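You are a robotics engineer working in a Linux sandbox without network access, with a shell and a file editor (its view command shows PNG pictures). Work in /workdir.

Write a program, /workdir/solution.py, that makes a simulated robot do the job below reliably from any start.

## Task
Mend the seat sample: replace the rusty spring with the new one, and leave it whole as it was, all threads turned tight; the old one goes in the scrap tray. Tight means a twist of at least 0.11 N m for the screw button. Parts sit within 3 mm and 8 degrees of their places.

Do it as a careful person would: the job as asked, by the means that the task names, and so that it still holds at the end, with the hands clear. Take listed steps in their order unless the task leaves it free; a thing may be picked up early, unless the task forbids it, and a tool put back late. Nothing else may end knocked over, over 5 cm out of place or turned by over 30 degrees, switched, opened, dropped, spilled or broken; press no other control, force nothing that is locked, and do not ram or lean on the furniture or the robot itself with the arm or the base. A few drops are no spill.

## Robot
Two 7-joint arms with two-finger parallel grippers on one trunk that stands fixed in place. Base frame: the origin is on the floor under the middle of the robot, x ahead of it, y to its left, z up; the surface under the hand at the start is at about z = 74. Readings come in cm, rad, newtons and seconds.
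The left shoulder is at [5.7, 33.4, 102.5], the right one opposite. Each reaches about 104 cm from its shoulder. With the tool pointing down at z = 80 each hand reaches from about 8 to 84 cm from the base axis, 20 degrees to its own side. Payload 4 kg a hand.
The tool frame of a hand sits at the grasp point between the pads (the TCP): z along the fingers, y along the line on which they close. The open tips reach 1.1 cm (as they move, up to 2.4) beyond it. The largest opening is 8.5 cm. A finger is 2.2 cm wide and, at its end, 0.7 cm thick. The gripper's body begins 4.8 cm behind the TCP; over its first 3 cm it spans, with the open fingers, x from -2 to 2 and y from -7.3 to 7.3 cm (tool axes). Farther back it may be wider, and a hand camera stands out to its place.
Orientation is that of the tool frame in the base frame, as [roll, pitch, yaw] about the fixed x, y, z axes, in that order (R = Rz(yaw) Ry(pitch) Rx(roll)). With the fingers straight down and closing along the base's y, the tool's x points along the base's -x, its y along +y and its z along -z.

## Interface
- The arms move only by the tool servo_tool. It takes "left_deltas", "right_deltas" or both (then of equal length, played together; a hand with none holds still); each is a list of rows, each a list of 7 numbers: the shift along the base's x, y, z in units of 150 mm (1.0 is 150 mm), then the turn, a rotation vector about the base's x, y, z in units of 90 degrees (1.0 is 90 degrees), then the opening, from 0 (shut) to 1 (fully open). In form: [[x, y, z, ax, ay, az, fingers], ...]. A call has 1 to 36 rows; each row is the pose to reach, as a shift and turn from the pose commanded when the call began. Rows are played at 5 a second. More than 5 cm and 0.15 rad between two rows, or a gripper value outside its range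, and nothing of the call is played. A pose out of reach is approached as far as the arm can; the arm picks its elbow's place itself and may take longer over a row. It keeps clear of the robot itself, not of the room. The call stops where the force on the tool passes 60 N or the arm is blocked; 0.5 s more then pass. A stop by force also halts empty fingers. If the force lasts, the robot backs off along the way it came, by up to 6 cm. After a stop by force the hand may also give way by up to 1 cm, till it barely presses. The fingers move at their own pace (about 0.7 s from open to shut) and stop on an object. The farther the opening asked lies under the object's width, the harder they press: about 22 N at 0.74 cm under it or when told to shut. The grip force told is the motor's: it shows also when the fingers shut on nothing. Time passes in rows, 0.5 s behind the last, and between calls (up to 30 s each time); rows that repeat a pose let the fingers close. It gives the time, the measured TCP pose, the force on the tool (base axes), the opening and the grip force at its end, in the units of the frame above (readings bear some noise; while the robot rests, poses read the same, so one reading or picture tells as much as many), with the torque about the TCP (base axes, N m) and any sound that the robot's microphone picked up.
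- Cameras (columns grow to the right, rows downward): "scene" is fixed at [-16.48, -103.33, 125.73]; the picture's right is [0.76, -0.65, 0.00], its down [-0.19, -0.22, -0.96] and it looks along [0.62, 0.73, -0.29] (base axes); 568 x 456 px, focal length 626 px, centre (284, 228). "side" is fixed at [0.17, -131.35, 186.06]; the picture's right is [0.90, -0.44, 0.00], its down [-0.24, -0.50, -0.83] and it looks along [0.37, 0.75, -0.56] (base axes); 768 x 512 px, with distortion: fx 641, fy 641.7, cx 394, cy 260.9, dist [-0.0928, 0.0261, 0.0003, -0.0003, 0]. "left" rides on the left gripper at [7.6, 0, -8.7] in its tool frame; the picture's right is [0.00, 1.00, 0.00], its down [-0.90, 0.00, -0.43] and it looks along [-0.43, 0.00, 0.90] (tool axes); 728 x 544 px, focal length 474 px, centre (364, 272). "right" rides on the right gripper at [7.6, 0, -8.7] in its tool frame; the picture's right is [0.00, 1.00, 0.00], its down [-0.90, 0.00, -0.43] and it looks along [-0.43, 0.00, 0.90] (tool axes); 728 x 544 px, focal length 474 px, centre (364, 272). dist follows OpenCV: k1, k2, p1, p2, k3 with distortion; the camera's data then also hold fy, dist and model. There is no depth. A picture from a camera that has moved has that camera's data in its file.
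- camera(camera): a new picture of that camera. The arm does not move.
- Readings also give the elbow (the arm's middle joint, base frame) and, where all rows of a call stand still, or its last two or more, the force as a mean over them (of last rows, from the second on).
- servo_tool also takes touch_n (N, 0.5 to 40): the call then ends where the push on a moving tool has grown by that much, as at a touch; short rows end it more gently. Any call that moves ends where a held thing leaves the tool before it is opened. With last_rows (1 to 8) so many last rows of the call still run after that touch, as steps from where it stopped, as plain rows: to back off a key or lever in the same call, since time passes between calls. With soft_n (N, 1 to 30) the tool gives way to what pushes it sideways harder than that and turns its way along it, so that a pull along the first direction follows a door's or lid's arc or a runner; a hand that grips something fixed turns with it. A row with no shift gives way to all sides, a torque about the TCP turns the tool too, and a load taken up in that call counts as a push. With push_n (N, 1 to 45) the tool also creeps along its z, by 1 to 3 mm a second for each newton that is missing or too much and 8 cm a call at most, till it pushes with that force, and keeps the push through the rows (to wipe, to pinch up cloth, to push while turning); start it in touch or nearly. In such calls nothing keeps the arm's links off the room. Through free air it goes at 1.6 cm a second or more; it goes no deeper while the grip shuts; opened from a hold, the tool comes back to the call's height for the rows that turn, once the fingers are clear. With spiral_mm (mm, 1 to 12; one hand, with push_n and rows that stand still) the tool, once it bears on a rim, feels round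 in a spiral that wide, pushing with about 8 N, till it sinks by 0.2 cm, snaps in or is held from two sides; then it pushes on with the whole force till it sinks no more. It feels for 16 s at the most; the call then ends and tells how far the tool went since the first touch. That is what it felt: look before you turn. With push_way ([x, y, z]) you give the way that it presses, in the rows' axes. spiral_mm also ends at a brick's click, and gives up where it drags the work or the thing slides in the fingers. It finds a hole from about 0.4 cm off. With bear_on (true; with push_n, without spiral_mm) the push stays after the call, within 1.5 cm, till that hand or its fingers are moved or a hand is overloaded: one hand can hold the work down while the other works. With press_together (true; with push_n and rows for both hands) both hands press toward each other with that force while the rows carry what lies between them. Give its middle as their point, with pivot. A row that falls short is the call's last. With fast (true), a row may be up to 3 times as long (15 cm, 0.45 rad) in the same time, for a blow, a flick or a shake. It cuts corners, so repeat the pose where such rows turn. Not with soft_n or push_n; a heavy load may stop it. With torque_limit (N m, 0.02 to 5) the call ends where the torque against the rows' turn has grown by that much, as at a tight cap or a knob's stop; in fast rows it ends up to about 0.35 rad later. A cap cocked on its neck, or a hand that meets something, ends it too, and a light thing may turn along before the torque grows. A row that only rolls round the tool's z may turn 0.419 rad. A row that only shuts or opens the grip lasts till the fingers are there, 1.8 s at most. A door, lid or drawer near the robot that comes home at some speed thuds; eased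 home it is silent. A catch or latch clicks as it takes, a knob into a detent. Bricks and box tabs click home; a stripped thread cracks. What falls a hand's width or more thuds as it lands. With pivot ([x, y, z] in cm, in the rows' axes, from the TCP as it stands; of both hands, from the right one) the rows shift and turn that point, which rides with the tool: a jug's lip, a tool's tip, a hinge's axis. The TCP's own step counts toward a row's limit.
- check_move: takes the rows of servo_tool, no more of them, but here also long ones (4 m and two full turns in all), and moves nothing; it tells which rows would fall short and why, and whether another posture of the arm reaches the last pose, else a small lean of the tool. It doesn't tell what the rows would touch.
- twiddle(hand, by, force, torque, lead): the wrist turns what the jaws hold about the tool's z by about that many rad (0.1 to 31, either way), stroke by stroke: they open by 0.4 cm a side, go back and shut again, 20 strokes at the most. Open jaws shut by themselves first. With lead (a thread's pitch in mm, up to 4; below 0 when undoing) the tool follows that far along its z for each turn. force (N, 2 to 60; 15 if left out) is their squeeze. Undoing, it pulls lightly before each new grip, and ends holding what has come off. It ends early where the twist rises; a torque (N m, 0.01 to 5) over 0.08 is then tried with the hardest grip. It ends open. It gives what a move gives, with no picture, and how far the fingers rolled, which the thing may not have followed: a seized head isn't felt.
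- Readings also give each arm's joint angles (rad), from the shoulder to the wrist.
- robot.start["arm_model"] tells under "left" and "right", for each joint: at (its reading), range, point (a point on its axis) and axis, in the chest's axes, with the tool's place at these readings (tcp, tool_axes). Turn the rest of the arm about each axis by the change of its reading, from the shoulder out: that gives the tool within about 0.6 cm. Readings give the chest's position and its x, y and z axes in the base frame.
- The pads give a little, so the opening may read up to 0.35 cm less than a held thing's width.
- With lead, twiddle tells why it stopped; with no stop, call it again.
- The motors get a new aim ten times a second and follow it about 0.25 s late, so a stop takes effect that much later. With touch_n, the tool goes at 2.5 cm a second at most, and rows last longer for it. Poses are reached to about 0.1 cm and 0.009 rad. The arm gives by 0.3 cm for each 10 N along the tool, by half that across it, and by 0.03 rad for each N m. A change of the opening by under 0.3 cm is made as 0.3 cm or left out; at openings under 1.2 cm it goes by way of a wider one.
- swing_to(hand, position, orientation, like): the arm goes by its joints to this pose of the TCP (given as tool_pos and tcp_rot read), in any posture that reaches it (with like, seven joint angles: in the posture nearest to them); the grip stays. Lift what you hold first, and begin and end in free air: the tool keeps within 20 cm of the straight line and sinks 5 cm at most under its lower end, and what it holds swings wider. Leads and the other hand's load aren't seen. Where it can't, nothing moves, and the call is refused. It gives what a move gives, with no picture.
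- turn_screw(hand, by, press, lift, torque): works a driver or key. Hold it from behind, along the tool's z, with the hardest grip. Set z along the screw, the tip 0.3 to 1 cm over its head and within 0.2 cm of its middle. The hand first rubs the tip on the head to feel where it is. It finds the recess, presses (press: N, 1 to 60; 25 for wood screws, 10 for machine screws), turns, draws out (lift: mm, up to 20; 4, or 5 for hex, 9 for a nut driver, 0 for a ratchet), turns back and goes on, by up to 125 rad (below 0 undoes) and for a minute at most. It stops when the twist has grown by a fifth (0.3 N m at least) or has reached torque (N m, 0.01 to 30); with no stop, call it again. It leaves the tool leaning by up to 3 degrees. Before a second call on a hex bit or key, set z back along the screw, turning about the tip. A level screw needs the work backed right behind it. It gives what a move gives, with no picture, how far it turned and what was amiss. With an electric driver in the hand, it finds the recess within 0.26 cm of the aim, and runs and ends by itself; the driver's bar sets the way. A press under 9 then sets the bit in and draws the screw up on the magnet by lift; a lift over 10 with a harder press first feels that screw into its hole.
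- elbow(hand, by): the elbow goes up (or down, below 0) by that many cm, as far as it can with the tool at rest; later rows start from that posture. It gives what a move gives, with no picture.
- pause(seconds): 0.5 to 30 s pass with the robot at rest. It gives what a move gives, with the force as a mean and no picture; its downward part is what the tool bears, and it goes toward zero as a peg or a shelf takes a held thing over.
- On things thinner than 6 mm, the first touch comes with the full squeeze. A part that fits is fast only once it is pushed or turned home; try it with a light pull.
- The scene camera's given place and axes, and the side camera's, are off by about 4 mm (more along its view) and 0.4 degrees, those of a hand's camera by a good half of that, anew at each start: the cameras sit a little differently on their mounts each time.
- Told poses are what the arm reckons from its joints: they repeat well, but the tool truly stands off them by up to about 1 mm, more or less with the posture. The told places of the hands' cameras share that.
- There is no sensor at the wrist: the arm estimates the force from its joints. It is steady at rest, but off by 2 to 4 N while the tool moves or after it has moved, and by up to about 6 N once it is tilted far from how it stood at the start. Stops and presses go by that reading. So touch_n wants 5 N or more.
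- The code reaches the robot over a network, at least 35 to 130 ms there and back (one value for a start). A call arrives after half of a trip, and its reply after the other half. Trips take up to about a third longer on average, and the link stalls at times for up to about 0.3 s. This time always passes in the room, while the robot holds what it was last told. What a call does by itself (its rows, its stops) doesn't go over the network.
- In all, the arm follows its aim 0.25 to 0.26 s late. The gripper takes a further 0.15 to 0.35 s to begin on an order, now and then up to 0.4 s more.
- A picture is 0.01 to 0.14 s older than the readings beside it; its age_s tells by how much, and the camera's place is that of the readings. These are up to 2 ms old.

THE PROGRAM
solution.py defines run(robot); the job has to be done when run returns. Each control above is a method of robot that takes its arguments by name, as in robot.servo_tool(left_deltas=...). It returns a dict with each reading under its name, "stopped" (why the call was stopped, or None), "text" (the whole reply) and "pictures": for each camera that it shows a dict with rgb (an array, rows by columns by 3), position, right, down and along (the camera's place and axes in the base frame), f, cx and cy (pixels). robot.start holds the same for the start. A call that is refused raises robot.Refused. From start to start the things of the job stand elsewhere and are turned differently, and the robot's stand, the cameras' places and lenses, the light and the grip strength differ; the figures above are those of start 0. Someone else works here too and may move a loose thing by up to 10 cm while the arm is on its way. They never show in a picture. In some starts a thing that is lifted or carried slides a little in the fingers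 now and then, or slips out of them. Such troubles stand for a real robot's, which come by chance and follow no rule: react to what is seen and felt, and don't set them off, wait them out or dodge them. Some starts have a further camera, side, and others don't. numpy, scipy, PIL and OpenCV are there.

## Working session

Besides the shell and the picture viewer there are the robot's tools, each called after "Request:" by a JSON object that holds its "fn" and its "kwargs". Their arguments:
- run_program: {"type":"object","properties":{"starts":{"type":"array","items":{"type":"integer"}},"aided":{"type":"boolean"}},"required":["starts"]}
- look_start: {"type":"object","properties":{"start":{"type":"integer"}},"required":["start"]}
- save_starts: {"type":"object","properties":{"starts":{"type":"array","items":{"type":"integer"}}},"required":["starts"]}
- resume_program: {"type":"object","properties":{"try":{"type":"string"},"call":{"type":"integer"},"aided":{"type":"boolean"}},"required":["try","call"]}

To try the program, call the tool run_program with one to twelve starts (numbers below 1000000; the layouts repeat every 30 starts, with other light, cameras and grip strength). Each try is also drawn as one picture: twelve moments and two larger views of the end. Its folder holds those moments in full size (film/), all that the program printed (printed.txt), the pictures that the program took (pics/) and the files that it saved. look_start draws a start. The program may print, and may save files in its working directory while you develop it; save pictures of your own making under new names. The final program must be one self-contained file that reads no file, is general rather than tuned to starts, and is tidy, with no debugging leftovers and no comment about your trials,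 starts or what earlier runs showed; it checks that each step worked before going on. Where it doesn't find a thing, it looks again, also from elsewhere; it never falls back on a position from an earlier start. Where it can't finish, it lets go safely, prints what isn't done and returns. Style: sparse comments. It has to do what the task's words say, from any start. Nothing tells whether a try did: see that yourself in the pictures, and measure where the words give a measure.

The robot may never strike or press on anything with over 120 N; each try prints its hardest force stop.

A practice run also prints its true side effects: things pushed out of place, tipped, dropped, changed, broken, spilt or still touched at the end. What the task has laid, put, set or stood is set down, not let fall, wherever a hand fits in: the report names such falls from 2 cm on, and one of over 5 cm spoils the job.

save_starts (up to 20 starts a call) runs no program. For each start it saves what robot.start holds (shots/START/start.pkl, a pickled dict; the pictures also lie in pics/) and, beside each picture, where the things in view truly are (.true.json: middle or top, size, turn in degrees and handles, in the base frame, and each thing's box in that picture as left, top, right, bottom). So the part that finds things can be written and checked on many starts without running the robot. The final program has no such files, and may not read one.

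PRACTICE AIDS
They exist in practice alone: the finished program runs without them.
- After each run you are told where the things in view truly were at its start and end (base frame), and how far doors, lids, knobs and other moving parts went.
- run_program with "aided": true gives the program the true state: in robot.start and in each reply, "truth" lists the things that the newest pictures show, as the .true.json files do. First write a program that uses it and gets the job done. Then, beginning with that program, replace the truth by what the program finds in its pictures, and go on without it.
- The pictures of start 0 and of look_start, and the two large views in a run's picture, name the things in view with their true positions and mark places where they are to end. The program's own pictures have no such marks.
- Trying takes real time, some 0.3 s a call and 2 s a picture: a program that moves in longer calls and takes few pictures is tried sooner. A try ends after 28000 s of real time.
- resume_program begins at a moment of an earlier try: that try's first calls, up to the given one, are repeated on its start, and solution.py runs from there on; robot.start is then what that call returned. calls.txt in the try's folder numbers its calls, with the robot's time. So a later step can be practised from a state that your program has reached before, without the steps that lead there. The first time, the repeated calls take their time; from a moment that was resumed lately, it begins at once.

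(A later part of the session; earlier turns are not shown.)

```bash
cd /workdir; cat src/f_job.py
```

```text
CRUISE, PEEK, TRIES = 25.5, 10.0, 5
# Places to look from: arm, shift from the sample along the base's x and y, height over the table, heading.
LOOKOUTS = [(0, -4, 14, 33, 1.57), (0, -15, -4, 36, 1.57), (0, -16, 20, 36, 2.6), (0, -3, 22, 31, -1.57),
            (1, -16, -24, 36, -2.6), (1, -6, -18, 32, -1.57)]


def wiggle(pose, drop, radius, sway, count):
    """Poses that sink while circling and swaying, to find a way past an edge."""
    poses = []
    for k, t in enumerate(ramp(count)):
        size = min(1.0, 6 * (1 - t))
        poses.append(pose * upright((size * radius * np.cos(k * 1.05), size * radius * np.sin(k * 1.05), -drop * t),
                                    size * sway * np.sin(k * 0.45)))
    return poses


class Job:
    def __init__(self, robot):
        readings = dict(robot.start)
        self.arms = self.left, self.right = Arm(robot, "left", readings), Arm(robot, "right", readings)
        self.table = Table()
        self.pads = [Pad("felt pad", "grey", 12.2, 1.2), Pad("firm foam pad", "blue", 13.4, 1.8),
                     Pad("soft foam pad", "pink", 15.2, 1.6), Pad("cover pad", "yellow", 16.8, 1.8, 0.56)]
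        self.buttons = [Button("right button", -1), Button("left button", 1)]
        self.rusty, self.spring = Spring("rusty spring", "rust"), Spring("new spring", "grey")
        self.tray = Tray()
        self.parts = self.pads + self.buttons + [self.rusty, self.spring, self.tray]
        self.fitted = self.pads + self.buttons + [self.rusty]
        self.sample, self.slot, self.stack = None, None, None

    def steps(self):
        steps = [("look the job over", self.survey, ())]
        steps += [(f"take off the {part.name}", self.remove_button, (part,)) for part in self.buttons]
        steps += [(f"take off the {part.name}", self.remove_pad, (part,)) for part in self.pads[::-1]]
        steps += [("scrap the rusty spring", self.scrap_rusty, ()), ("fit the new spring", self.fit_spring, ())]
        steps += [(f"put back the {part.name}", self.fit_pad, (part,)) for part in self.pads]
        steps += [(f"screw on the {part.name}", self.fit_button, (part,)) for part in self.buttons[::-1]]
        return steps

    def work(self):
        steps = self.steps()
        while steps and self.persist(*steps[0]):
            steps.pop(0)
        self.withdraw()
        if steps:
            print("Not done:", "; ".join(title for title, _, _ in steps))

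    def persist(self, title, step, arguments):
        for _ in range(TRIES):
            try:
                self.free_hands()
                step(*arguments)
                return True
            except (Setback, self.left.robot.Refused) as trouble:
                print(f"Trying to {title}: {trouble}")
        return False

    # Getting about

    def height(self, over_table):
        return self.table.top + over_table

    def travel(self, arm, goal):
        for other in self.arms:
            if other is not arm:
                self.rest(other)
        arm.travel(goal, self.height(CRUISE))

    def rest(self, arm):
        place = arm.shoulder + (30, -arm.side, 8)
        if np.linalg.norm(arm.pose.p - place) > 3:
            heading = np.clip(arm.heading, -2.6, 2.6)
            arm.travel(pointing_down(place, heading), self.height(CRUISE))

    def free_hands(self):
        for arm in self.arms:
            if arm.load:
                self.set_down(arm, self.free_spot(arm, arm.load, arm.pose.p))

    def withdraw(self):
        for step in (self.free_hands, lambda: self.rest(self.left), lambda: self.rest(self.right)):
            try:
                step()
            except (Setback, self.left.robot.Refused) as trouble:
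                print(f"Withdrawing: {trouble}")

    # Looking

    def calibrate(self, arm):
        arm.fingers(FULLY_OPEN)
        arm.mind_elbow(inward=0.3)
        for shift in (-3 * UP, (-5, 0, 6), (0, 4 * arm.side, 0)):
            correction = find_mount(arm.look())
            if correction:
                arm.mount = correction * arm.mount
                return arm.look()
            arm.reach(arm.pose + shift)
        raise Setback(f"the {arm.name} camera does not show the fingers clearly")

    def lookouts(self, centre):
        for k, x, y, z, heading in LOOKOUTS:
            arm = self.arms[k]
            self.travel(arm, pointing_down(arm.drawn_in(np.r_[centre[:2] + (x, y), self.height(z)]), heading))
            view = arm.look()
            self.table.carve(view)
            yield view

    def taken(self, part, pose):
        """Whether a look-alike that is accounted for stands at this pose."""
        others = [p.pose.p for p in self.parts if p is not part and p.pose and type(p) is type(part) is Button]
        if part is self.spring:
            others = [self.sample((x, 0, 0)) for x in SLOTS if x != self.slot]
            if (np.abs(self.sample.inverse()(pose.p)) < (19, 6, 1)).all():
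                return True
        return any(np.linalg.norm((pose.p - p)[:2]) < 2 for p in others)

    def recognise(self, views, part, levels=(0.0,), sink=HELD):
        """Finds the part where it was thought to be or else anywhere at these levels over the table."""
        def starts():
            if part.pose:
                yield part.pose
            for level in levels:
                yield from likely_places(views, part, self.height(level))

        best = None
        for start in starts():
            if isinstance(part, Pad) and np.cos(start.heading - (part.pose.heading if part.pose else np.pi / 2)) < 0:
                start = start * upright((0, 0, 0), np.pi)
            found = part.fit_resting(views, start, sink)
            if found.sure > (best.sure if best else part.least_match) and found.seen > 0.4 \
                    and not self.taken(part, found.pose):
                best = found
                if best.sure > 0.8:
                    break
        if best:
            part.pose = best.pose
        return best is not None

    def search(self, part, levels=(0.0,), sink=HELD):
        centre = self.sample.p if self.sample else np.array([60.0, 10.0])
        if not any(self.recognise([view], part, levels, sink) for view in self.lookouts(centre)):
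            raise Setback(f"the {part.name} is nowhere to be seen")

    def top_pad(self):
        return ([None] + [pad for pad in self.pads if pad in self.fitted])[-1]

    def place_sample(self, pose):
        self.sample = upright(np.r_[pose.p[:2], self.table.top], pose.heading)
        for part in self.fitted:
            if isinstance(part, Pad):
                part.pose = self.sample + part.level * UP
            elif isinstance(part, Button):
                part.pose = self.sample * Pose((part.end * ROD_AT, 0, COVER_TOP))
            elif self.slot is not None:
                part.pose = self.sample * Pose((self.slot, 0, SLAT_TOP))

    def inspect(self, sink=HELD):
        """Looks along the sample from above and finds it anew, by its rods if they are bare."""
        pad = self.top_pad()
        for _ in range(3):
            before = self.sample
            self.travel(self.left, before * pointing_down((6.5, 0, 31.5), 0.0))
            view = self.left.look()
            if pad:
                if not self.recognise([view], pad, (pad.level,), sink):
                    self.search(pad, (pad.level,), sink)
                outline = pad.pose
            else:
                blocks = fit([view], before, block_model, (1, 1, 0.05, HELD, HELD, 0.05, HELD), (30, 15, 8, 4, 3))
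                if blocks.match < 0.4:
                    raise Setback("the edge blocks are not where they were")
                outline = blocks.pose
            self.place_sample(outline)
            if np.linalg.norm(self.sample.p - before.p) < 1.5:
                break
        if not any(button in self.fitted for button in self.buttons):
            near, far = (find_rod(view, self.sample((x, 0, 0))) for x in (ROD_AT, -ROD_AT))
            if near is not None:
                far = self.sample((-ROD_AT, 0, 0)) if far is None else far
                self.place_sample(upright(near, np.arctan2(*(near - far)[1::-1])) * Pose((-ROD_AT, 0, 0)))
        if pad:
            pad.pose = outline
        return view

    def survey(self):
        views = [self.calibrate(arm) for arm in self.arms]
        cover = self.pads[-1]
        if not self.recognise(views, cover, (cover.level,), sink=0.5):
            self.search(cover, (cover.level,), sink=0.5)
        self.table.top = cover.pose.p[2] - cover.level
        self.place_sample(cover.pose)
        views.append(self.inspect(sink=0.5))
        self.table.top = cover.pose.p[2] - cover.level
        self.place_sample(cover.pose)
        for view in views:
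            self.table.carve(view)
        for part in (self.spring, self.tray):
            if not any(self.recognise([view], part) for view in views):
                self.search(part)
        for points in (self.sample(BOARD), self.spring.pose(self.spring.solid), self.tray.pose(self.tray.solid)):
            self.table.forget(points)
        self.feel_table()

    def feel_table(self):
        """Touches a bare spot with the shut fingers to learn the table's height."""
        arm = self.left
        spot = self.free_spot(arm, self.buttons[1], self.sample.p)
        arm.fingers(0.0)
        self.travel(arm, spot * pointing_down((0, 0, finger_reach(0) + 2.5), 0.0))
        arm.go(arm.pose + -4 * UP, step=0.15, touch_n=6)
        felt = arm.pose.p[2] - finger_reach(0)
        arm.reach(arm.pose + 6 * UP)
        arm.fingers(FULLY_OPEN)
        if abs(felt - self.table.top) > 1.2:
            raise Setback("the table was not felt where it was seen")
        for part in self.parts:
            part.pose = part.pose and part.pose + (felt - self.table.top) * UP
        self.table.top = felt
        self.place_sample(self.sample)

    # Planning

    def room(self, without, reserved=()):
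        fixed = [BOARD, SLAT] + BLOCKS + [ROD + (x, 0, 0) for x in (ROD_AT, -ROD_AT)]
        fixed += [self.spring.solid + (x, 0, SLAT_TOP) for x in SLOTS if x != self.slot]
        loose = [part.pose(part.solid) for part in self.parts if part.pose and part is not without]
        return self.table.room([self.sample(solid) for solid in fixed] + loose + list(reserved))

    def free_spot(self, arm, part, near, reserved=()):
        """A place on the table, close to near, with room for the part and for the hand."""
        room = self.room(part, reserved)
        places = CELLS[::2, ::2][room.to_clutter[::2, ::2] > 2]
        places = np.c_[places, np.full(len(places), self.table.top)]
        if isinstance(part, Pad):
            headings = self.sample.heading - np.radians(np.arange(-15, 106, 15))
            rim = box(np.linspace(-14.8, 14.8, 15), (-2.75, 2.75), (0,))
        else:
            headings, rim = np.radians(np.arange(-150, 181, 30)), lathe([(0, part.solid[:, 0].max())], 12)
        best, best_score = None, -np.inf
        for heading in headings:
            laid = upright((0, 0, 0), heading)
            tool = laid * pointing_down(part.grip, 0.0)
            gap = room.on_table(places[:, None] + laid(rim))
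            hand = room.around(places[:, None] + tool(hand_points(part.wide)))
            score = (2 * np.sqrt(np.clip(gap, 0, 5)) + 1.5 * np.minimum(hand, 2.5) - 0.2 * abs(heading - arm.heading)
                     - 0.04 * np.linalg.norm((places - near)[:, :2], axis=1))
            score[(gap < 0.7) | (hand < 0.7) | ~arm.reaches(places + tool.p + 1.5 * PEEK * UP, heading)] = -np.inf
            if len(score) and score.max() > best_score:
                best, best_score = laid + places[np.argmax(score)], score.max()
        if best is None:
            raise Setback(f"there is no room to put the {part.name} down")
        return best

    def best_grip(self, arm, part, pose):
        """The grip on the part at this pose that leaves the hand the most room."""
        room, points = self.room(part), hand_points(part.wide)
        scores = {}
        for grip in part.grips():
            tool = pose * grip
            if arm.reaches(tool.p, tool.heading):
                heading = arm.bearing(tool.p) + wrap(tool.heading - arm.bearing(tool.p))
                scores[grip] = min(room.around(tool(points)), 2.5) - 0.2 * abs(heading - arm.heading)
        if not scores:
            raise Setback(f"the {part.name} is out of reach")
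        return max(scores, key=scores.get)

    def arm_for(self, button):
        return max(self.arms, key=lambda arm: arm.slack(self.sample((button.end * ROD_AT, 0, CRUISE))))

    # Handling

    def locate(self, arm, part):
        """Looks at the part from close above, wherever it is now. Returns the grip to take it with."""
        for _ in range(4):
            if part.pose:
                before = part.pose
                grip = self.best_grip(arm, part, before)
                self.travel(arm, before * (grip + part.peek))
                if self.recognise([arm.look()], part, {0.0, before.p[2] - self.table.top}):
                    if np.linalg.norm(part.pose.p - before.p) < 1.5:
                        return grip
                    continue
            self.search(part)
        raise Setback(f"the {part.name} does not stay put")

    def pick(self, arm, part, grip):
        arm.fingers(part.wide)
        self.travel(arm, part.pose * grip + (part.height + 1.0) * UP)
        arm.reach(part.pose * grip, step=0.5, touch_n=GUARD)
        found = part.fit_between(arm.look())
        if found.match < 0.4 or np.linalg.norm((found.pose * grip).p - arm.pose.p) > 0.7:
            raise Setback(f"the {part.name} is not between the fingers")
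        part.pose = found.pose
        arm.go(part.pose * grip)
        arm.take(part, grip)
        rise = ROD_TOP + 1 - part.level if part in self.fitted and isinstance(part, Pad) else 2.0
        arm.reach(arm.pose + rise * UP, step=0.5, touch_n=GUARD)
        if part in self.fitted:
            self.fitted.remove(part)

    def fetch(self, arm, part):
        self.pick(arm, part, self.locate(arm, part))

    def set_down(self, arm, goal, hover=2.0):
        part = arm.load
        self.travel(arm, arm.tool_for(goal + hover * UP))
        arm.check_hold()
        arm.reach(arm.tool_for(goal + 0.4 * UP), step=0.5, touch_n=GUARD)
        arm.go(arm.tool_for(goal + -0.1 * UP), step=0.15, touch_n=6)
        self.release(arm, goal)
        arm.rise(arm.pose.p[2] + PEEK)
        if isinstance(part, Pad):
            arm.reach(goal * (part.grips()[0] + part.peek))
        if not self.recognise([arm.look()], part, ()) or np.linalg.norm(part.pose.p - goal.p) > 1.5:
            raise Setback(f"the {part.name} is not where it was put")

    def release(self, arm, pose):
        part = arm.load
        arm.let_go(part.wide)
        part.pose = pose
        arm.reach(arm.pose + (part.height + 1.0) * UP)

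    # Buttons

    def beside_rod(self, button):
        return self.sample * pointing_down((button.end * ROD_AT, 4.0, CRUISE), -np.pi / 2)

    def sight_rod(self, view, button):
        """Where the button's rod stands, as this camera sees it."""
        cover = self.pads[-1]
        found = cover.fit_resting([view], cover.pose)
        if found.sure < 0.5:
            raise Setback("the sample is not where it was")
        return upright(np.r_[found.pose.p[:2], self.table.top], found.pose.heading)((button.end * ROD_AT, 0, 0))

    def regrip(self, arm, button, rod, turns_left, way):
        """Lets go of the button, rolls back for a full stroke the given way and takes it again."""
        arm.let_go(button.wide)
        arm.twist(arm.bearing(rod) - way * WRIST_RANGE - arm.heading)
        foot = rod + (COVER_TOP + PITCH * np.clip(turns_left, 0, THREAD_TURNS)) * UP
        arm.go(pointing_down(foot + button.grip, arm.heading))
        arm.take(button, pointing_down(button.grip, 0.0))

    def unscrew(self, arm, button):
        self.travel(arm, self.beside_rod(button))
        rod = self.sight_rod(arm.look(), button)
        grip = pointing_down(rod + COVER_TOP * UP + button.grip, arm.bearing(rod) - WRIST_RANGE)
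        arm.fingers(button.wide)
        self.travel(arm, grip + 2.5 * UP)
        arm.reach(grip, step=0.5, touch_n=GUARD)
        turns, stroke = 0.0, WRIST_RANGE / np.pi
        for _ in range(12):
            self.regrip(arm, button, rod, turns, 1)
            arm.twist(2 * WRIST_RANGE, PITCH * np.clip(THREAD_TURNS - turns, 0, stroke))
            turns += stroke
            if not arm.tug():
                arm.reach(arm.pose + 2 * UP, step=0.5, touch_n=GUARD)
                self.fitted.remove(button)
                return
        arm.let_go(button.wide)
        raise Setback(f"the {button.name} does not come off")

    def remove_button(self, button):
        arm = self.arm_for(button)
        self.stack = self.stack or self.free_spot(self.left, self.pads[-1], self.sample.p)
        if button in self.fitted:
            self.unscrew(arm, button)
        else:
            self.fetch(arm, button)
        stack = self.stack(box((-15, 15), (-4, 4), (0, 7)))
        self.set_down(arm, self.free_spot(arm, button, button.pose.p, [stack]))

    def start_thread(self, arm, button):
        """Sets the button on its rod and turns it till the thread holds. Returns the rod and the turns made."""
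        for attempt in range(4):
            self.travel(arm, self.beside_rod(button))
            view = arm.check_hold()
            if arm.hold.tilt > 0.04 or abs(arm.hold.p[0]) > 0.2:
                raise Setback(f"the {button.name} has shifted in the fingers")
            rough = self.sight_rod(view, button)
            rod = find_rod(view, rough)
            rod = rough if rod is None else rod
            seat = upright(rod + (COVER_TOP + PITCH * THREAD_TURNS) * UP, arm.heading)
            arm.reach(arm.tool_for(seat + 1.2 * UP))
            arm.reach(arm.tool_for(seat + 0.4 * UP))
            arm.follow([arm.tool_for(pose) for pose in wiggle(seat + 0.3 * UP, 0.45, 0.05 + 0.05 * attempt, 0, 12)])
            if attempt:
                arm.twist(arm.bearing(rod) + WRIST_RANGE - arm.heading)
            angle = arm.bearing(rod) - WRIST_RANGE - arm.heading
            arm.twist(angle, PITCH * angle / (2 * np.pi))
            arm.shift(0.12 * UP)
            if arm.tug():
                return rod, -angle / (2 * np.pi)
        raise Setback(f"the {button.name} does not take the thread")

    def fit_button(self, button):
        arm = self.arm_for(button)
        self.fetch(arm, button)
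        rod, turns = self.start_thread(arm, button)
        self.fitted.append(button)
        for _ in range(12):
            self.regrip(arm, button, rod, THREAD_TURNS - turns, -1)
            before, sink = arm.heading, PITCH * np.clip(THREAD_TURNS - turns, 0, WRIST_RANGE / np.pi)
            ran_on = arm.twist(-2 * WRIST_RANGE, -sink, torque_limit=0.4)
            turns += (before - arm.heading) / (2 * np.pi)
            if turns > THREAD_TURNS + (0.8 if ran_on else -0.5):
                break
        arm.let_go(button.wide)
        arm.twist(arm.bearing(rod) + arm.side * 1.5 - arm.heading)
        arm.go(pointing_down(rod + COVER_TOP * UP + button.grip, arm.heading))
        tight = any(arm.call("twiddle", hand=arm.name, by=6.0, force=25, torque=0.45, lead=1.0)["stopped"]
                    for _ in range(3))
        arm.opening = arm.width
        arm.fingers(button.wide + 0.5)
        arm.rise(self.height(CRUISE))
        self.place_sample(self.sample)
        if not tight:
            raise Setback(f"the {button.name} does not come tight")

    # Pads

    def remove_pad(self, pad):
        if pad in self.fitted:
            self.inspect()
            self.pick(self.left, pad, pad.grips()[0])
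        else:
            self.fetch(self.left, pad)
        self.set_down(self.left, self.stack + (COVER_TOP - pad.level - pad.height) * UP)

    def thread_pad(self, pad):
        """Brings the held pad's holes over the rods and works it down past their shoulders."""
        arm = self.left
        self.travel(arm, arm.tool_for(self.sample + (ROD_TOP + 2.0) * UP))
        arm.check_hold()
        for attempt in range(4):
            arm.reach(arm.tool_for(self.sample + (ROD_TOP + 0.8) * UP))
            arm.reach(arm.tool_for(self.sample + (ROD_TOP + 0.3) * UP))
            arm.go(arm.tool_for(self.sample + (ROD_SHOULDER + 0.35) * UP), step=0.3, touch_n=GUARD)
            size = min(attempt + 1, 2.5)
            poses = wiggle(self.sample + (ROD_SHOULDER + 0.3) * UP, 1.25, 0.06 * size, 0.003 * size, 36)
            arm.follow([arm.tool_for(pose) for pose in poses], touch_n=GUARD)
            arm.check_hold()
            holes = (arm.pose * arm.hold)(box((ROD_AT, -ROD_AT), (0,), (0,)))
            if holes[:, 2].max() < self.height(ROD_SHOULDER - 0.4):
                return
        arm.reach(arm.tool_for(self.sample + (ROD_TOP + 2.0) * UP), step=0.5)
        raise Setback(f"the {pad.name} does not go onto the rods")

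    def fit_pad(self, pad):
        arm, seat = self.left, self.sample + pad.level * UP
        self.fetch(arm, pad)
        self.thread_pad(pad)
        arm.go(arm.tool_for(seat + 0.3 * UP), step=0.4, touch_n=GUARD)
        arm.go(arm.tool_for(seat + -0.1 * UP), step=0.15, touch_n=6)
        self.release(arm, seat)
        self.fitted.append(pad)
        found = pad.fit_resting([self.inspect()], pad.pose, sink=0.5, pitch=0.05)
        if abs(found.pose.p[2] - seat.p[2]) > 0.5 or found.pose.tilt > 0.025:
            raise Setback(f"the {pad.name} has not gone all the way down")

    # Springs

    def find_rusty(self):
        view = self.inspect()
        tops = [self.sample(box((x - 1, x, x + 1), (-1, 0, 1), (SLAT_TOP + self.rusty.height,))) for x in SLOTS]
        rust = sample(view.mask("rust"), view.project(np.array(tops))).mean(1)
        if rust.max() < 0.4:
            raise Setback("none of the springs looks rusty")
        self.slot = SLOTS[np.argmax(rust)]
        self.place_sample(self.sample)

    def scrap_rusty(self):
        arm = self.left
        if self.slot is None:
            self.find_rusty()
        self.fetch(arm, self.rusty)
        for _ in range(3):
            before = self.tray.pose
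            grip = self.best_grip(arm, self.rusty, before + 2.5 * UP)
            peek = before * grip * Pose((-4, 0, -PEEK - 3))
            self.travel(arm, Pose(arm.drawn_in(peek.p), peek.R))
            if not self.recognise([arm.look()], self.tray):
                self.search(self.tray)
            if np.linalg.norm(self.tray.pose.p - before.p) < 2:
                break
        self.set_down(arm, upright(self.tray.pose((0, 0, self.tray.floor)), (before * grip).heading), hover=3.5)

    def fit_spring(self):
        arm, spring = self.left, self.spring
        self.fetch(arm, spring)
        seat = self.sample * Pose((self.slot, 0, SLAT_TOP))
        seat = upright(seat.p, (seat * self.best_grip(arm, spring, seat)).heading)
        self.travel(arm, arm.tool_for(seat + (spring.height + 1) * UP))
        arm.check_hold()
        for radius in (0.05, 0.15, 0.25, 0.35):
            arm.reach(arm.tool_for(seat + (PEG_TOP - SLAT_TOP + 0.5) * UP), step=0.5, touch_n=GUARD)
            arm.follow([arm.tool_for(pose) for pose in wiggle(seat + 1.1 * UP, 0.5, radius, 0, 14)], touch_n=GUARD)
            arm.go(arm.tool_for(seat + -0.1 * UP), step=0.15, touch_n=6)
            arm.check_hold()
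            if (arm.pose * arm.hold).p[2] < seat.p[2] + 0.4:
                break
        else:
            raise Setback("the new spring does not go onto its peg")
        self.release(arm, seat)
        found = spring.fit_resting([self.inspect()], seat)
        if found.match < 0.5 or np.linalg.norm(found.pose.p - self.sample((self.slot, 0, SLAT_TOP))) > 0.3:
            raise Setback("the new spring is not on its peg")
        self.fitted.append(spring)


def run(robot):
    Job(robot).work()
```

```bash
cd /workdir; cat dev/build.py dev/wrap.py dev/x1.py dev/lg.sh
```

```text
"""build.py final | dev [last] | resume RUN first [last] ; env EXP=file adds an experiment"""
import sys,glob,os
src=''.join(open(f).read() for f in sorted(glob.glob('/workdir/src/[a-y]_*.py')))
a=sys.argv[1:]
if a[0]!='final':
    state,first,last=(None,0,int(a[1]) if len(a)>1 else None) if a[0]=='dev' else (a[1],int(a[2]),int(a[3]) if len(a)>3 else None)
    src+=f'\nSTATE,FIRST,LAST,EXPERIMENT={state!r},{first},{last},None\n'+open('/workdir/dev/wrap.py').read()
    if os.environ.get('EXP'): src+=open(os.environ['EXP']).read()
    if state: os.system(f"grep '==== step {first} ' /workdir/runs/{state}/log.txt")
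compile(src,'solution.py','exec'); open('/workdir/solution.py','w').write(src); print(len(src.split('\n')),'lines')


# ---- development wrapper
import builtins as _b, pickle as _pk, time as _t, os as _os, traceback as _tb
np.set_printoptions(precision=2,suppress=True,linewidth=250)
_T0=_t.time(); _N=[0]; _TRUTH={}; _PIC=[None]
def _log(*a):
    with open('log.txt','a') as f: _b.print(*a,file=f)
def print(*a):
    _b.print(*a); _log('PRINT',*a)
_call=Arm.call
def _c(self,control,**kw):
    try: r=_call(self,control,**kw)
    except Exception as e:
        _N[0]+=0; _log('REFUSED',control,e); raise
    _N[0]+=1; h=self.name; L=self.readings
    rows=kw.get(h+'_deltas'); opt={k:v for k,v in kw.items() if not k.endswith('deltas') and k not in('hand','camera')}
    if control=='camera':
        _PIC[0]=_N[0]; _log(f"#{_N[0]} pic {h}")
        _pk.dump(dict(cam={k:v for k,v in r['pictures'][h].items() if k!='rgb'},tool=(self.pose.p,self.pose.R),width=self.width,mount=self.mount and (self.mount.p,self.mount.R),wood=self.wood,hand=h,truth=r.get('truth'),hold=self.load and (self.load.name,self.hold.p,self.hold.R)),open(f'v{_N[0]}.pkl','wb'))
    else:
        d=f"n={len(rows)} d={np.array(rows[-1][:3])*15} a={np.array(rows[-1][3:6])*np.pi/2} o={rows[-1][6]*8.5:.1f}" if rows else control
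        _log(f"#{_N[0]}[{L['time']:.0f}|{_t.time()-_T0:.0f}] {h[0]} {d} {opt or ''} -> {self.pose.p} h={self.heading:.2f} q7={self.read('joint angles')[6]:.2f} el={self.read('elbow')[1]:.0f} F={self.read('force')} Tz={self.read('torque')[2]} w={self.width} gf={self.read('gripper_force')}",'STOP' if r.get('stopped') else '')
        extra=[l for l in r['text'].split('\n') if l and not l.startswith(('time','left_','right_','chest','hardest','stops so far','left joints allow','right joints allow'))]
        if extra: _log('     ~',' | '.join(extra)[:260])
    if control=='camera':
        for t in [t for t in r.get('truth') or [] if 'centre' in t and 'tilt' in t]:
            k=t['name']; v=(tuple(t['centre']),t['yaw'],t['tilt']); S=_TRUTH.setdefault(k,set())
            if v not in S and k not in('frame block',) and 'card' not in k:
                if _N[0]>6 or 'spring' in k or 'cover' in k: _log('     T',k,*v,t['foot_top_z'][0])
                S.add(v)
    return r
Arm.call=_c
def _trace(cls,name,show):
    f=getattr(cls,name) if cls else globals()[name]
    def g(*a,**k):
        r=f(*a,**k); _log('    ',name,show(r,*a,**k)); return r
    setattr(cls,name,g) if cls else globals().__setitem__(name,g)
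def _ps(P): return f"{P.p} h={np.degrees(P.heading):.2f} tilt={np.degrees(P.tilt):.2f}" if P else 'None'
for _cls in(Part,Round,Pad): _trace(_cls,'fit_resting',lambda r,s,v,st,*a,**k:f"{s.name} {_ps(r.pose)} moved={r.pose.p-st.p} m={r.match:.2f}/{r.sure:.2f} s={r.seen:.2f}")
for _cls in(Pad,Round): _trace(_cls,'fit_held',lambda r,s,v,st,*a,**k:f"{s.name} hold={(v.tool.inverse()*r.pose).p} rot={np.degrees(turn_vector((v.tool.inverse()*r.pose).R@np.diag([1,-1,-1])))} world={_ps(r.pose)} m={r.match:.2f} s={r.seen:.2f}")
_trace(Pad,'fit_between',lambda r,s,v:f"{s.name} {_ps(r.pose)} moved={r.pose.p-s.pose.p} m={r.match:.2f}")
_trace(None,'find_rod',lambda r,v,g:f"{r} moved={None if r is None else r-g}")
_trace(None,'find_mount',lambda r,v:r and f"{r.p} {turn_vector(r.R)*1000}")
_trace(Job,'free_spot',lambda r,s,a,p,*x,**k:f"{p.name} {_ps(r)} rel={r.p-s.sample.p}")
_trace(Job,'inspect',lambda r,s,*a,**k:_ps(s.sample))
_trace(Job,'feel_table',lambda r,s,*a,**k:s.table.top)
_trace(Arm,'tug',lambda r,s,*a,**k:r)
def _save(job,path):
    robot=job.left.robot
    for a in job.arms: a.robot=None
    pics=job.left.readings.pop('pictures',None)
    def enc(o):
        if isinstance(o,Pose): return ('Pose',o.p,o.R)
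        if isinstance(o,Part): return ('Part',o.name)
        if isinstance(o,list): return ('list',[enc(x) for x in o])
        return ('raw',o)
    skip=('arms','left','right','table','pads','buttons','parts','rusty','spring','tray')
    st=dict(job={k:enc(v) for k,v in job.__dict__.items() if k not in skip},table=job.table.__dict__,n=_N[0],arm_model=job.left.readings['arm_model'],
        parts={p.name:{k:enc(v) for k,v in p.__dict__.items() if k not in('solid','grip','wide','tight','colour','height','level')} for p in job.parts},
        arms=[{k:enc(getattr(a,k)) for k in('opening','mount','wood','load','hold')} for a in job.arms])
    _pk.dump(st,open(path,'wb'))
    for a in job.arms: a.robot=robot
def _load(robot,path):
    st=_pk.load(open(path,'rb')); robot.start.setdefault('arm_model',st['arm_model']); job=Job(robot)
    def dec(e):
        if e[0]=='Pose': return Pose(e[1],e[2])
        if e[0]=='Part': return [p for p in job.parts if p.name==e[1]][0]
        if e[0]=='list': return [dec(x) for x in e[1]]
        return e[1]
    for k,v in st['job'].items(): setattr(job,k,dec(v))
    job.table.__dict__.update(st['table']); _N[0]=st['n']
    for p in job.parts:
        for k,v in st['parts'][p.name].items(): setattr(p,k,dec(v))
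    for a,d in zip(job.arms,st['arms']):
        for k,v in d.items(): setattr(a,k,dec(v))
    return job
_persist=Job.persist
def _p(self,title,step,arguments):
    k=[s[0] for s in _steps(self)].index(title)
    _log(f'==== step {k} {title} at call {_N[0]}'); _save(self,f'state{k}.pkl')
    return _persist(self,title,step,arguments)
Job.persist=_p
_steps=Job.steps
Job.steps=lambda self:_steps(self)[FIRST:LAST]
def run(robot):
    job=_load(robot,f'/workdir/runs/{STATE}/state{FIRST}.pkl') if STATE else Job(robot)
    try: EXPERIMENT(job) if EXPERIMENT else job.work()
    except Exception:
        _log(_tb.format_exc()); _b.print(_tb.format_exc()[-600:])
    _log('END',_N[0],job.left.readings['time'],_t.time()-_T0)

Arm.lose_load=lambda self:None
def EXPERIMENT(job):
    arm=job.left; rng=np.random.default_rng(1); out=[]
    def chk(tag):
        arm.check_hold(); P=arm.pose*arm.hold; H=P(box((ROD_AT,-ROD_AT),(0,),(0,)))-job.table.top
        t=[t for t in arm.readings['truth'] if t['name']==pad.name][0]
        out.append(f"{tag} {H[0,2]-ROD_SHOULDER:.2f},{H[1,2]-ROD_SHOULDER:.2f} z{arm.hold.p[2]:.2f} p{np.degrees(turn_vector(arm.hold.R@np.diag([1,-1,-1])))[1]:.1f} gf{arm.read('gripper_force')} T{t['centre'][2]-pad.height/2-92.2:.1f}/{t['tilt']}")
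        return H[:,2]
    def flush(): _log('X',' | '.join(out)); out.clear()
    def search(S,z0,z1,tilt,size):
        poses=[]
        for k,t in enumerate(ramp(36)):
            a=size*min(1,8*(1-t)+.0)
            poses.append(arm.tool_for(S*Pose((a*.1*np.sin(k*.43),a*.1*np.sin(k*1.26),z0+(z1-z0)*t),turn((0,tilt,0))@turn((0,0,a*.004*np.sin(k*.77))))))
        arm.follow(poses)
    def seize(tight):
        pad.tight=tight; job.inspect(); grip=pad.grips()[0]
        arm.fingers(pad.wide); job.travel(arm,pad.pose*grip+(pad.height+1)*UP); arm.reach(pad.pose*grip,step=.5)
        pad.pose=pad.fit_between(arm.look()).pose; arm.go(pad.pose*grip); arm.take(pad,grip); arm.shift(np.zeros(3)); chk(f'grip {tight} w{arm.width}'); flush()
    for pad in job.pads[::-1]:
        _log('X ---',pad.name)
        for tight,tilt in [(4.9,0),(4.9,.02),(4.7,0),(4.7,.02)] if pad is not job.pads[-1] else []:
            seize(tight); S=job.sample; ok=True
            for trial in range(2):
                arm.go(arm.tool_for(S+(ROD_TOP+.8)*UP),step=.4); chk('up')
                err=rng.normal(size=3)*(.05,.04,.002); E=S*upright((err[0],err[1],0),err[2]); lead=tilt*ROD_AT
                arm.go(arm.tool_for(E*Pose((0,0,ROD_TOP+.3+lead),turn((0,tilt,0)))))
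                search(E,ROD_TOP+.1+lead,ROD_SHOULDER+.2+lead,tilt,.7); chk(f'tips t{tilt}')
                for k in range(5):
                    search(E,ROD_SHOULDER+.15+(lead if k==0 else 0),ROD_SHOULDER-.45-(lead if k==0 else 0),tilt if k==0 else 0,1+.2*k); z=chk(f's{k}')
                    if z.max()<ROD_SHOULDER-.25: break
                else: flush(); ok=False; continue
                ok=True; arm.go(arm.tool_for(S+(pad.level+.3)*UP),step=.4); chk('down'); flush()
            if not ok: _log('X gave up'); return
            arm.go(arm.tool_for(S+(pad.level-.05)*UP),step=.2); job.release(arm,S+pad.level*UP)
        seize(4.9); arm.go(arm.tool_for(job.sample+(ROD_TOP+.8)*UP),step=.4); chk('up'); flush()
        job.fitted.remove(pad); job.set_down(arm,job.stack+(COVER_TOP-pad.level-pad.height)*UP)
#!/bin/bash
# lg.sh RUN [from-step] [to-step] : events only
awk -v a="${2:-0}" -v b="${3:-99}" '/^==== step/{s=$3} s>=a&&s<=b' /workdir/runs/$1/log.txt | grep -v 'approached as far as the arm can: row 1$' | grep -E "${P:-^====|PRINT|STOP|fit_|find_|free_spot|inspect|feel|REFUSED|END|Error|  T }" | cut -c1-${W:-175}
```

```bash
cd /workdir; ls runs; grep -E '^X' runs/016*/log.txt | cut -c1-400; echo; grep -E '^X' runs/017*/log.txt | cut -c1-400; echo; grep -E '^X' runs/018*/log.txt | cut -c1-400; cat dev/mock.py; cat dev/off.py; nproc; free -g
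```

```text
002_start1
004_start0
005_start0
006_start0
006_start1
007_start0
008_start0
009_start0
010_start0
011_start0
012_start4
013_start0
013_start20
013_start4
013_start6
014_start0
014_start10
014_start20
014_start6
015_start0
015_start10
015_start20
015_start6
016_start0
017_start0
018_start0
X --- cover pad
X gripped holes z [90.79 90.84] inhand z 2.38 rot [-0.21  0.04] w=5.48 gf=13.1 Fz=2.0 | true [60.5, 8.5, 91.7] foot 90.8 tilt 0
X lifted holes z [94.07 94.18] inhand z 2.41 rot [-0.37 -0.1 ] w=5.48 gf=13.2 Fz=-1.3 | true [60.5, 8.6, 95.0] foot 94.1 tilt 0
X on tips (0, 0, 0) 0 holes z [92.5 92.4] inhand z 2.38 rot [-0.29 -0.05] w=5.48 gf=12.7 Fz=-0.3 | true [60.5, 8.6, 93.3] foot 92.3 tilt 0
X search 0 holes z [91.78 91.8 ] inhand z 2.39 rot [-0.17 -0.06] w=5.48 gf=13.3 Fz=-1.7 | true [60.5, 8.6, 92.7] foot 91.7 tilt 0
X down holes z [91.09 90.98] inhand z 2.40 rot [-0.16  0.03] w=5.48 gf=12.8 Fz=0.3 | true [60.5, 8.4, 91.9] foot 90.9 tilt 0
X lifted holes z [94.11 94.28] inhand z 2.39 rot [-0.37  0.04] w=5.48 gf=12.7 Fz=-1.2 | true [60.5, 8.6, 95.1] foot 94.1 tilt 0
X on tips (0.1, 0.08, 0) 0 holes z [92.42 92.36] inhand z 2.36 rot [-0.26  0.03] w=5.48 gf=13.0 Fz=-0.5 | true [60.4, 8.6, 93.3] foot 92.3 tilt 0
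X search 0 holes z [92.2  92.22] inhand z 2.40 rot [-0.17  0.03] w=5.48 gf=13.2 Fz=7.7 | true [60.4, 8.6, 93.1] foot 92.2 tilt 0
X search 1 holes z [91.3  91.31] inhand z 2.38 rot [-0.25  0.04] w=5.48 gf=12.7 Fz=1.1 | true [60.4, 8.6, 92.2] foot 91.3 tilt 0
X down holes z [91.03 91.  ] inhand z 2.38 rot [-0.22  0.06] w=5.48 gf=13.2 Fz=0.4 | true [60.5, 8.6, 91.9] foot 90.9 tilt 0
X lifted holes z [94.16 94.2 ] inhand z 2.41 rot [-0.32  0.03] w=5.48 gf=12.7 Fz=-1.7 | true [60.4, 8.5, 95.1] foot 94.1 tilt 0
X --- soft foam pad
X gripped holes z [89.13 89.18] inhand z 2.43 rot [-0.28  0.14] w=5.04 gf=2.1 Fz=0.4 | true [60.6, 8.5, 90.0] foot 89.2 tilt 0
X lifted holes z [94.12 94.15] inhand z 2.50 rot [-0.17  0.19] w=5.04 gf=1.4 Fz=-0.8 | true [60.5, 8.6, 95.0] foot 94.2 tilt 0
X on tips (0, 0, 0) 0 holes z [92.79 92.17] inhand z 2.45 rot [1.28 0.  ] w=5.0 gf=1.7 Fz=-0.8 | true [60.4, 8.6, 93.3] foot 92.1 tilt 1
X search 0 holes z [91.76 91.72] inhand z 2.39 rot [ 1.45 -0.02] w=5.0 gf=2.1 Fz=-0.4 | true [60.5, 8.6, 92.6] foot 91.7 tilt 0
X down holes z [89.53 89.45] inhand z 2.42 rot [1.54 0.  ] w=5.0 gf=1.9 Fz=-0.4 | true [60.4, 8.6, 90.3] foot 89.5 tilt 0
X lifted holes z [94.   94.38] inhand z 2.40 rot [0.94 0.03] w=5.0 gf=1.9 Fz=0.1 | true [60.4, 8.5, 95.0] foot 94.0 tilt 1
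X on tips (0.1, 0.08, 0) 0 holes z [92.67 92.77] inhand z 2.03 rot [ 0.97 -0.05] w=5.0 gf=1.3 Fz=0.1 | true [60.4, 8.6, 93.6] foot 92.7 tilt 0

X --- cover pad

X --- cover pad
X grip 4.9 w5.48 -1.32,-1.32 z2.25 p0.1 gf13.0 T-1.4/1
X up 1.96,2.01 z2.31 p0.0 gf12.8 T2.0/1
X --- soft foam pad
X grip 4.9 w5.04 -3.06,-3.01 z2.37 p0.1 gf1.6 T-3.0/0
X up 1.11,2.83 z2.33 p-3.7 gf1.9 T2.0/4 | tips t0 0.17,0.19 z2.37 p-4.1 gf2.0 T0.2/0 | s0 -0.55,-0.55 z2.42 p-4.0 gf2.1 T-0.5/1 | down -2.73,-2.68 z2.45 p-4.1 gf1.2 T-2.7/1
X up 1.98,2.05 z2.52 p-4.2 gf1.8 T2.0/1 | tips t0 1.17,1.17 z1.67 p-4.0 gf2.0 T1.2/0 | s0 1.18,0.90 z0.05 p-3.4 gf1.3 T1.2/0 | s1 1.60,-0.35 z-0.66 p1.6 gf3.1 T1.2/2 | s2 -0.17,0.10 z-1.17 p0.6 gf12.3 T0.3/13 | s3 -0.17,-0.32 z-1.16 p0.9 gf12.4 T0.1/13 | s4 -0.17,-0.37 z-1.13 p1.4 gf12.0 T0.1/14
X gave up
"""dry run of solution.py against a crude mock: catches python errors and refused rows only"""
import pickle,sys,os,numpy as np,shutil
from scipy.spatial.transform import Rotation as Ro
S=int(sys.argv[1]) if len(sys.argv)>1 else 0; chaos=float(sys.argv[2]) if len(sys.argv)>2 else 0
rng=np.random.default_rng(int(sys.argv[3]) if len(sys.argv)>3 else 0)
shutil.rmtree('/tmp/mock',ignore_errors=True); os.makedirs('/tmp/mock'); os.chdir('/tmp/mock')
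G={'__name__':'sol'}; import types; m=types.ModuleType('sol'); sys.modules['sol']=m; G=m.__dict__
exec(compile(open('/workdir/solution.py').read(),'/workdir/solution.py','exec'),G)
class Rb:
    class Refused(Exception): pass
    def __init__(s):
        s.start=pickle.load(open(f'/workdir/shots/{S}/start.pkl','rb')); s.r={k:v for k,v in s.start.items() if k not in('pictures','arm_model')}; s.moved=0; s.turns=0; s.n=0
    def R(s,h): return Ro.from_euler('xyz',s.r[h+'_tcp_rot']).as_matrix()
    def reply(s,stop=None): s.n+=1; return dict(s.r,stopped=stop,text='')
    def servo_tool(s,left_deltas=None,right_deltas=None,**o):
        h='left' if left_deltas else 'right'; D=np.array(left_deltas or right_deltas); assert len(D)<=36,len(D)
        d=np.diff(np.r_[np.zeros((1,7)),D],axis=0); assert np.linalg.norm(d[:,:3],axis=1).max()*15<=5 and 0<=D[:,6].min() and D[:,6].max()<=1
        a=np.linalg.norm(d[:,3:6],axis=1).max()*np.pi/2; assert a<=.15 or (a<=.419 and abs(d[:,3:5]).max()<1e-3),a
        job=JOB[0]; arm=getattr(job,h); p=np.array(s.r[h+'_tool_pos']); sh=D[-1,:3]*15; stop=None; roll=D[-1,5]*np.pi/2
        part=arm.load
        if part and 'button' in part.name and abs(p[2]-95.6)<.8 and abs(abs(p[1]-job.sample.p[1])-12.8)<1:
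            if abs(roll)>.1: part.mock=getattr(part,'mock',0)+roll/6.283
            if getattr(part,'mock',0)<-.1 and 'torque_limit' in o: stop='torque'; part.mock=-.1
            if getattr(part,'mock',0)<6 and abs(sh[2])>.2 and abs(sh[2])<.35 and len(D)==1: sh=sh*0
        if o.get('touch_n') and not part and p[2]+sh[2]<74+G['finger_reach'](D[-1,6]*8.5): sh[2]=74+G['finger_reach'](0)-p[2]; stop='touch'
        if o.get('touch_n') and rng.random()<chaos: sh*=.5; stop='touch'
        b0=arm.bearing(p); s.r[h+'_tool_pos']=list(p+sh); s.r[h+'_tcp_rot']=list(Ro.from_matrix(Ro.from_rotvec(D[-1,3:6]*np.pi/2).as_matrix()@s.R(h)).as_euler('xyz'))
        q=list(s.r[h+'_joint angles']); q[6]+=-arm.side*(roll-(arm.bearing(p+sh)-b0)); s.r[h+'_joint angles']=q
        s.r[h+'_gripper_width']=D[-1,6]*8.5+(.6 if part and rng.random()>chaos/10 else 0); s.r['time']+=.2*len(D)+.6; s.r[h+'_gripper_force']=10*(s.r[h+'_gripper_width']>D[-1,6]*8.5+.1)
        if arm.slack(p+sh)<-.3: print('mock: beyond reach',h,(p+sh).round(1))
        return s.reply(stop)
    def elbow(s,hand,by): return s.reply()
    def pause(s,**k): return s.reply()
    def twiddle(s,hand,**k): s.r[hand+'_gripper_width']=4.6; return dict(s.reply('twist'),text='stopped: the twist at the wrist rose to the torque asked for')
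    def camera(s,camera):
        p=dict(s.start['pictures'][camera]); R0=Ro.from_euler('xyz',s.start[camera+'_tcp_rot']).as_matrix(); R=s.R(camera)@R0.T
        p['position']=R@(np.array(p['position'])-s.start[camera+'_tool_pos'])+s.r[camera+'_tool_pos']
        for k in('right','down','along'): p[k]=R@np.array(p[k])
        return dict(s.reply(),pictures={camera:p})
rb=Rb(); JOB=[None]; init=G['Job'].__init__
def ini(self,robot): init(self,robot); JOB[0]=self
G['Job'].__init__=ini
fit=G['fit']; at_start=lambda v:any(np.allclose(v.tool.p,rb.start[h+'_tool_pos'],atol=.05) for h in('left','right'))
def ff(views,start,*a,**k):
    r=fit(views,start,*a,**k)
    if all(map(at_start,views)): return r
    m=.95 if rng.random()>chaos else .2; return G['Fit'](start,m,m,1.0)
G['fit']=ff
carve=G['Table'].carve; G['Table'].carve=lambda s,v: carve(s,v) if at_start(v) else None
def fr(self): self.slot=2.7; self.place_sample(self.sample)
G['Job'].find_rusty=fr
G['run'](rb); print('mock done',rb.n,round(rb.r['time']))
import pickle,json,glob,sys,os
src=''.join(open(f).read() for f in sorted(glob.glob('/workdir/src/[a-y]_*.py')))
open('/tmp/whole.py','w').write(src)
exec(compile(src,'/tmp/whole.py','exec'))
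np.set_printoptions(precision=3,suppress=True,linewidth=200)
def toolof(r,h): return Pose(r[h+'_tool_pos'],Rotation.from_euler('xyz',r[h+'_tcp_rot']).as_matrix())
def startview(s,h,mount=Pose()):
    st=pickle.load(open(f'/workdir/shots/{s}/start.pkl','rb')); p=st['pictures'][h]
    return View(p,toolof(st,h),st[h+'_gripper_width'],mount,table_colour(p['rgb']))
def starttruth(s):
    T=[]
    for c in('left','right','scene','side'):
        f=f'/workdir/shots/{s}/pics/000_{c}.true.json'
        if os.path.exists(f):
            for t in json.load(open(f))['things']:
                if not any(u['name']==t['name'] and u['centre']==t['centre'] for u in T): T.append(t)
    return T
def oldview(path,s,mount=Pose(),h='left'):
    p=pickle.load(open('/workdir/runs/'+path+'.pkl','rb')); st=pickle.load(open(f'/workdir/shots/{s}/start.pkl','rb'))
    v=View(p,toolof(p['read'],h),p['read'][h+'_gripper_width'],mount,table_colour(st['pictures'][h]['rgb'])); v.truth=p['truth']; v.read=p['read']
    return v
def canvas(v,s=1,gamma=1): return cv2.resize((255*(v.rgb[...,::-1]/255)**gamma).astype(np.uint8),None,fx=s,fy=s,interpolation=cv2.INTER_CUBIC)
def dots(im,uv,s=1,c=(0,0,255),r=1):
    for u in uv:
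        if abs(u).max()<3000: cv2.circle(im,tuple(np.round(((u+.5)*s-.5)*16).astype(int)),int(r*16),c,-1,cv2.LINE_AA,4)
def overlay(v,pose,model,s=1,im=None,c=(0,0,255),gamma=1,nar=0):
    im=canvas(v,s,gamma) if im is None else im
    pose=pose*Pose(R=np.diag([1,1-nar,1]))
    for e in model(v,pose): dots(im,v.project(pose(e.points)),s,c)
    return im
def grid(ims,cols,out='/tmp/m.png',scale=1):
    h=max(i.shape[0] for i in ims);w=max(i.shape[1] for i in ims)
    M=np.zeros((-(-len(ims)//cols)*h,cols*w,3),np.uint8)
    for k,i in enumerate(ims): M[k//cols*h:k//cols*h+i.shape[0],k%cols*w:k%cols*w+i.shape[1]]=i
    cv2.imwrite(out,cv2.resize(M,None,fx=scale,fy=scale,interpolation=cv2.INTER_AREA))
def around(im,v,X,r,s):
    u=((v.project(np.array(X,float))+.5)*s).astype(int)+600; im=cv2.copyMakeBorder(im,600,600,600,600,0)
    u=np.clip(u,r,[im.shape[1]-r,im.shape[0]-r])
    return im[u[1]-r:u[1]+r,u[0]-r:u[0]+r]
PAL={'wood':(120,180,220),'yellow':(0,255,255),'pink':(200,120,255),'blue':(255,100,0),'green':(0,200,0),'grey':(200,200,200),'rust':(0,80,200),'red':(0,0,255)}
def classes(v):
    im=np.zeros(v.rgb.shape,np.uint8)
    for k,c in PAL.items(): im[v.mask(k)>0]=c
    im[v.open==0]//=3
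    return im
_M={}
def mount_of(s,h='left'):
    if (s,h) not in _M: _M[s,h]=find_mount(startview(s,h))
    return _M[s,h]
def runview(run,n):
    d=pickle.load(open(f'/workdir/runs/{run}/v{n}.pkl','rb')); p=dict(d['cam'])
    ns=sorted(int(os.path.basename(f)[1:-4]) for f in glob.glob(f'/workdir/runs/{run}/v*.pkl'))
    fs=[f for f in sorted(glob.glob(f'/workdir/runs/{run}/pics/*.png')) if not os.path.basename(f).startswith('000')]
    f=[f for f in fs if int(os.path.basename(f).split('_')[0])==n]
    if len(fs)==len(ns): f=[fs[ns.index(n)]]
    p['rgb']=cv2.imread(f[0])[...,::-1].copy()
    v=View(p,Pose(*d['tool']),d['width'],Pose(*d['mount']),d['wood'] if d['wood'] is not None else table_colour(p['rgb'])); v.truth=d['truth']; v.hold=d['hold']; v.width=d['width']
    return v
class _Rb: pass
def newjob(s=0):
    r=_Rb(); r.start=pickle.load(open(f'/workdir/shots/{s}/start.pkl','rb')); return Job(r)
2
               total        used        free      shared  buff/cache   available
Mem:               3           0           3           0           0           3
Swap:              0           0           0
```

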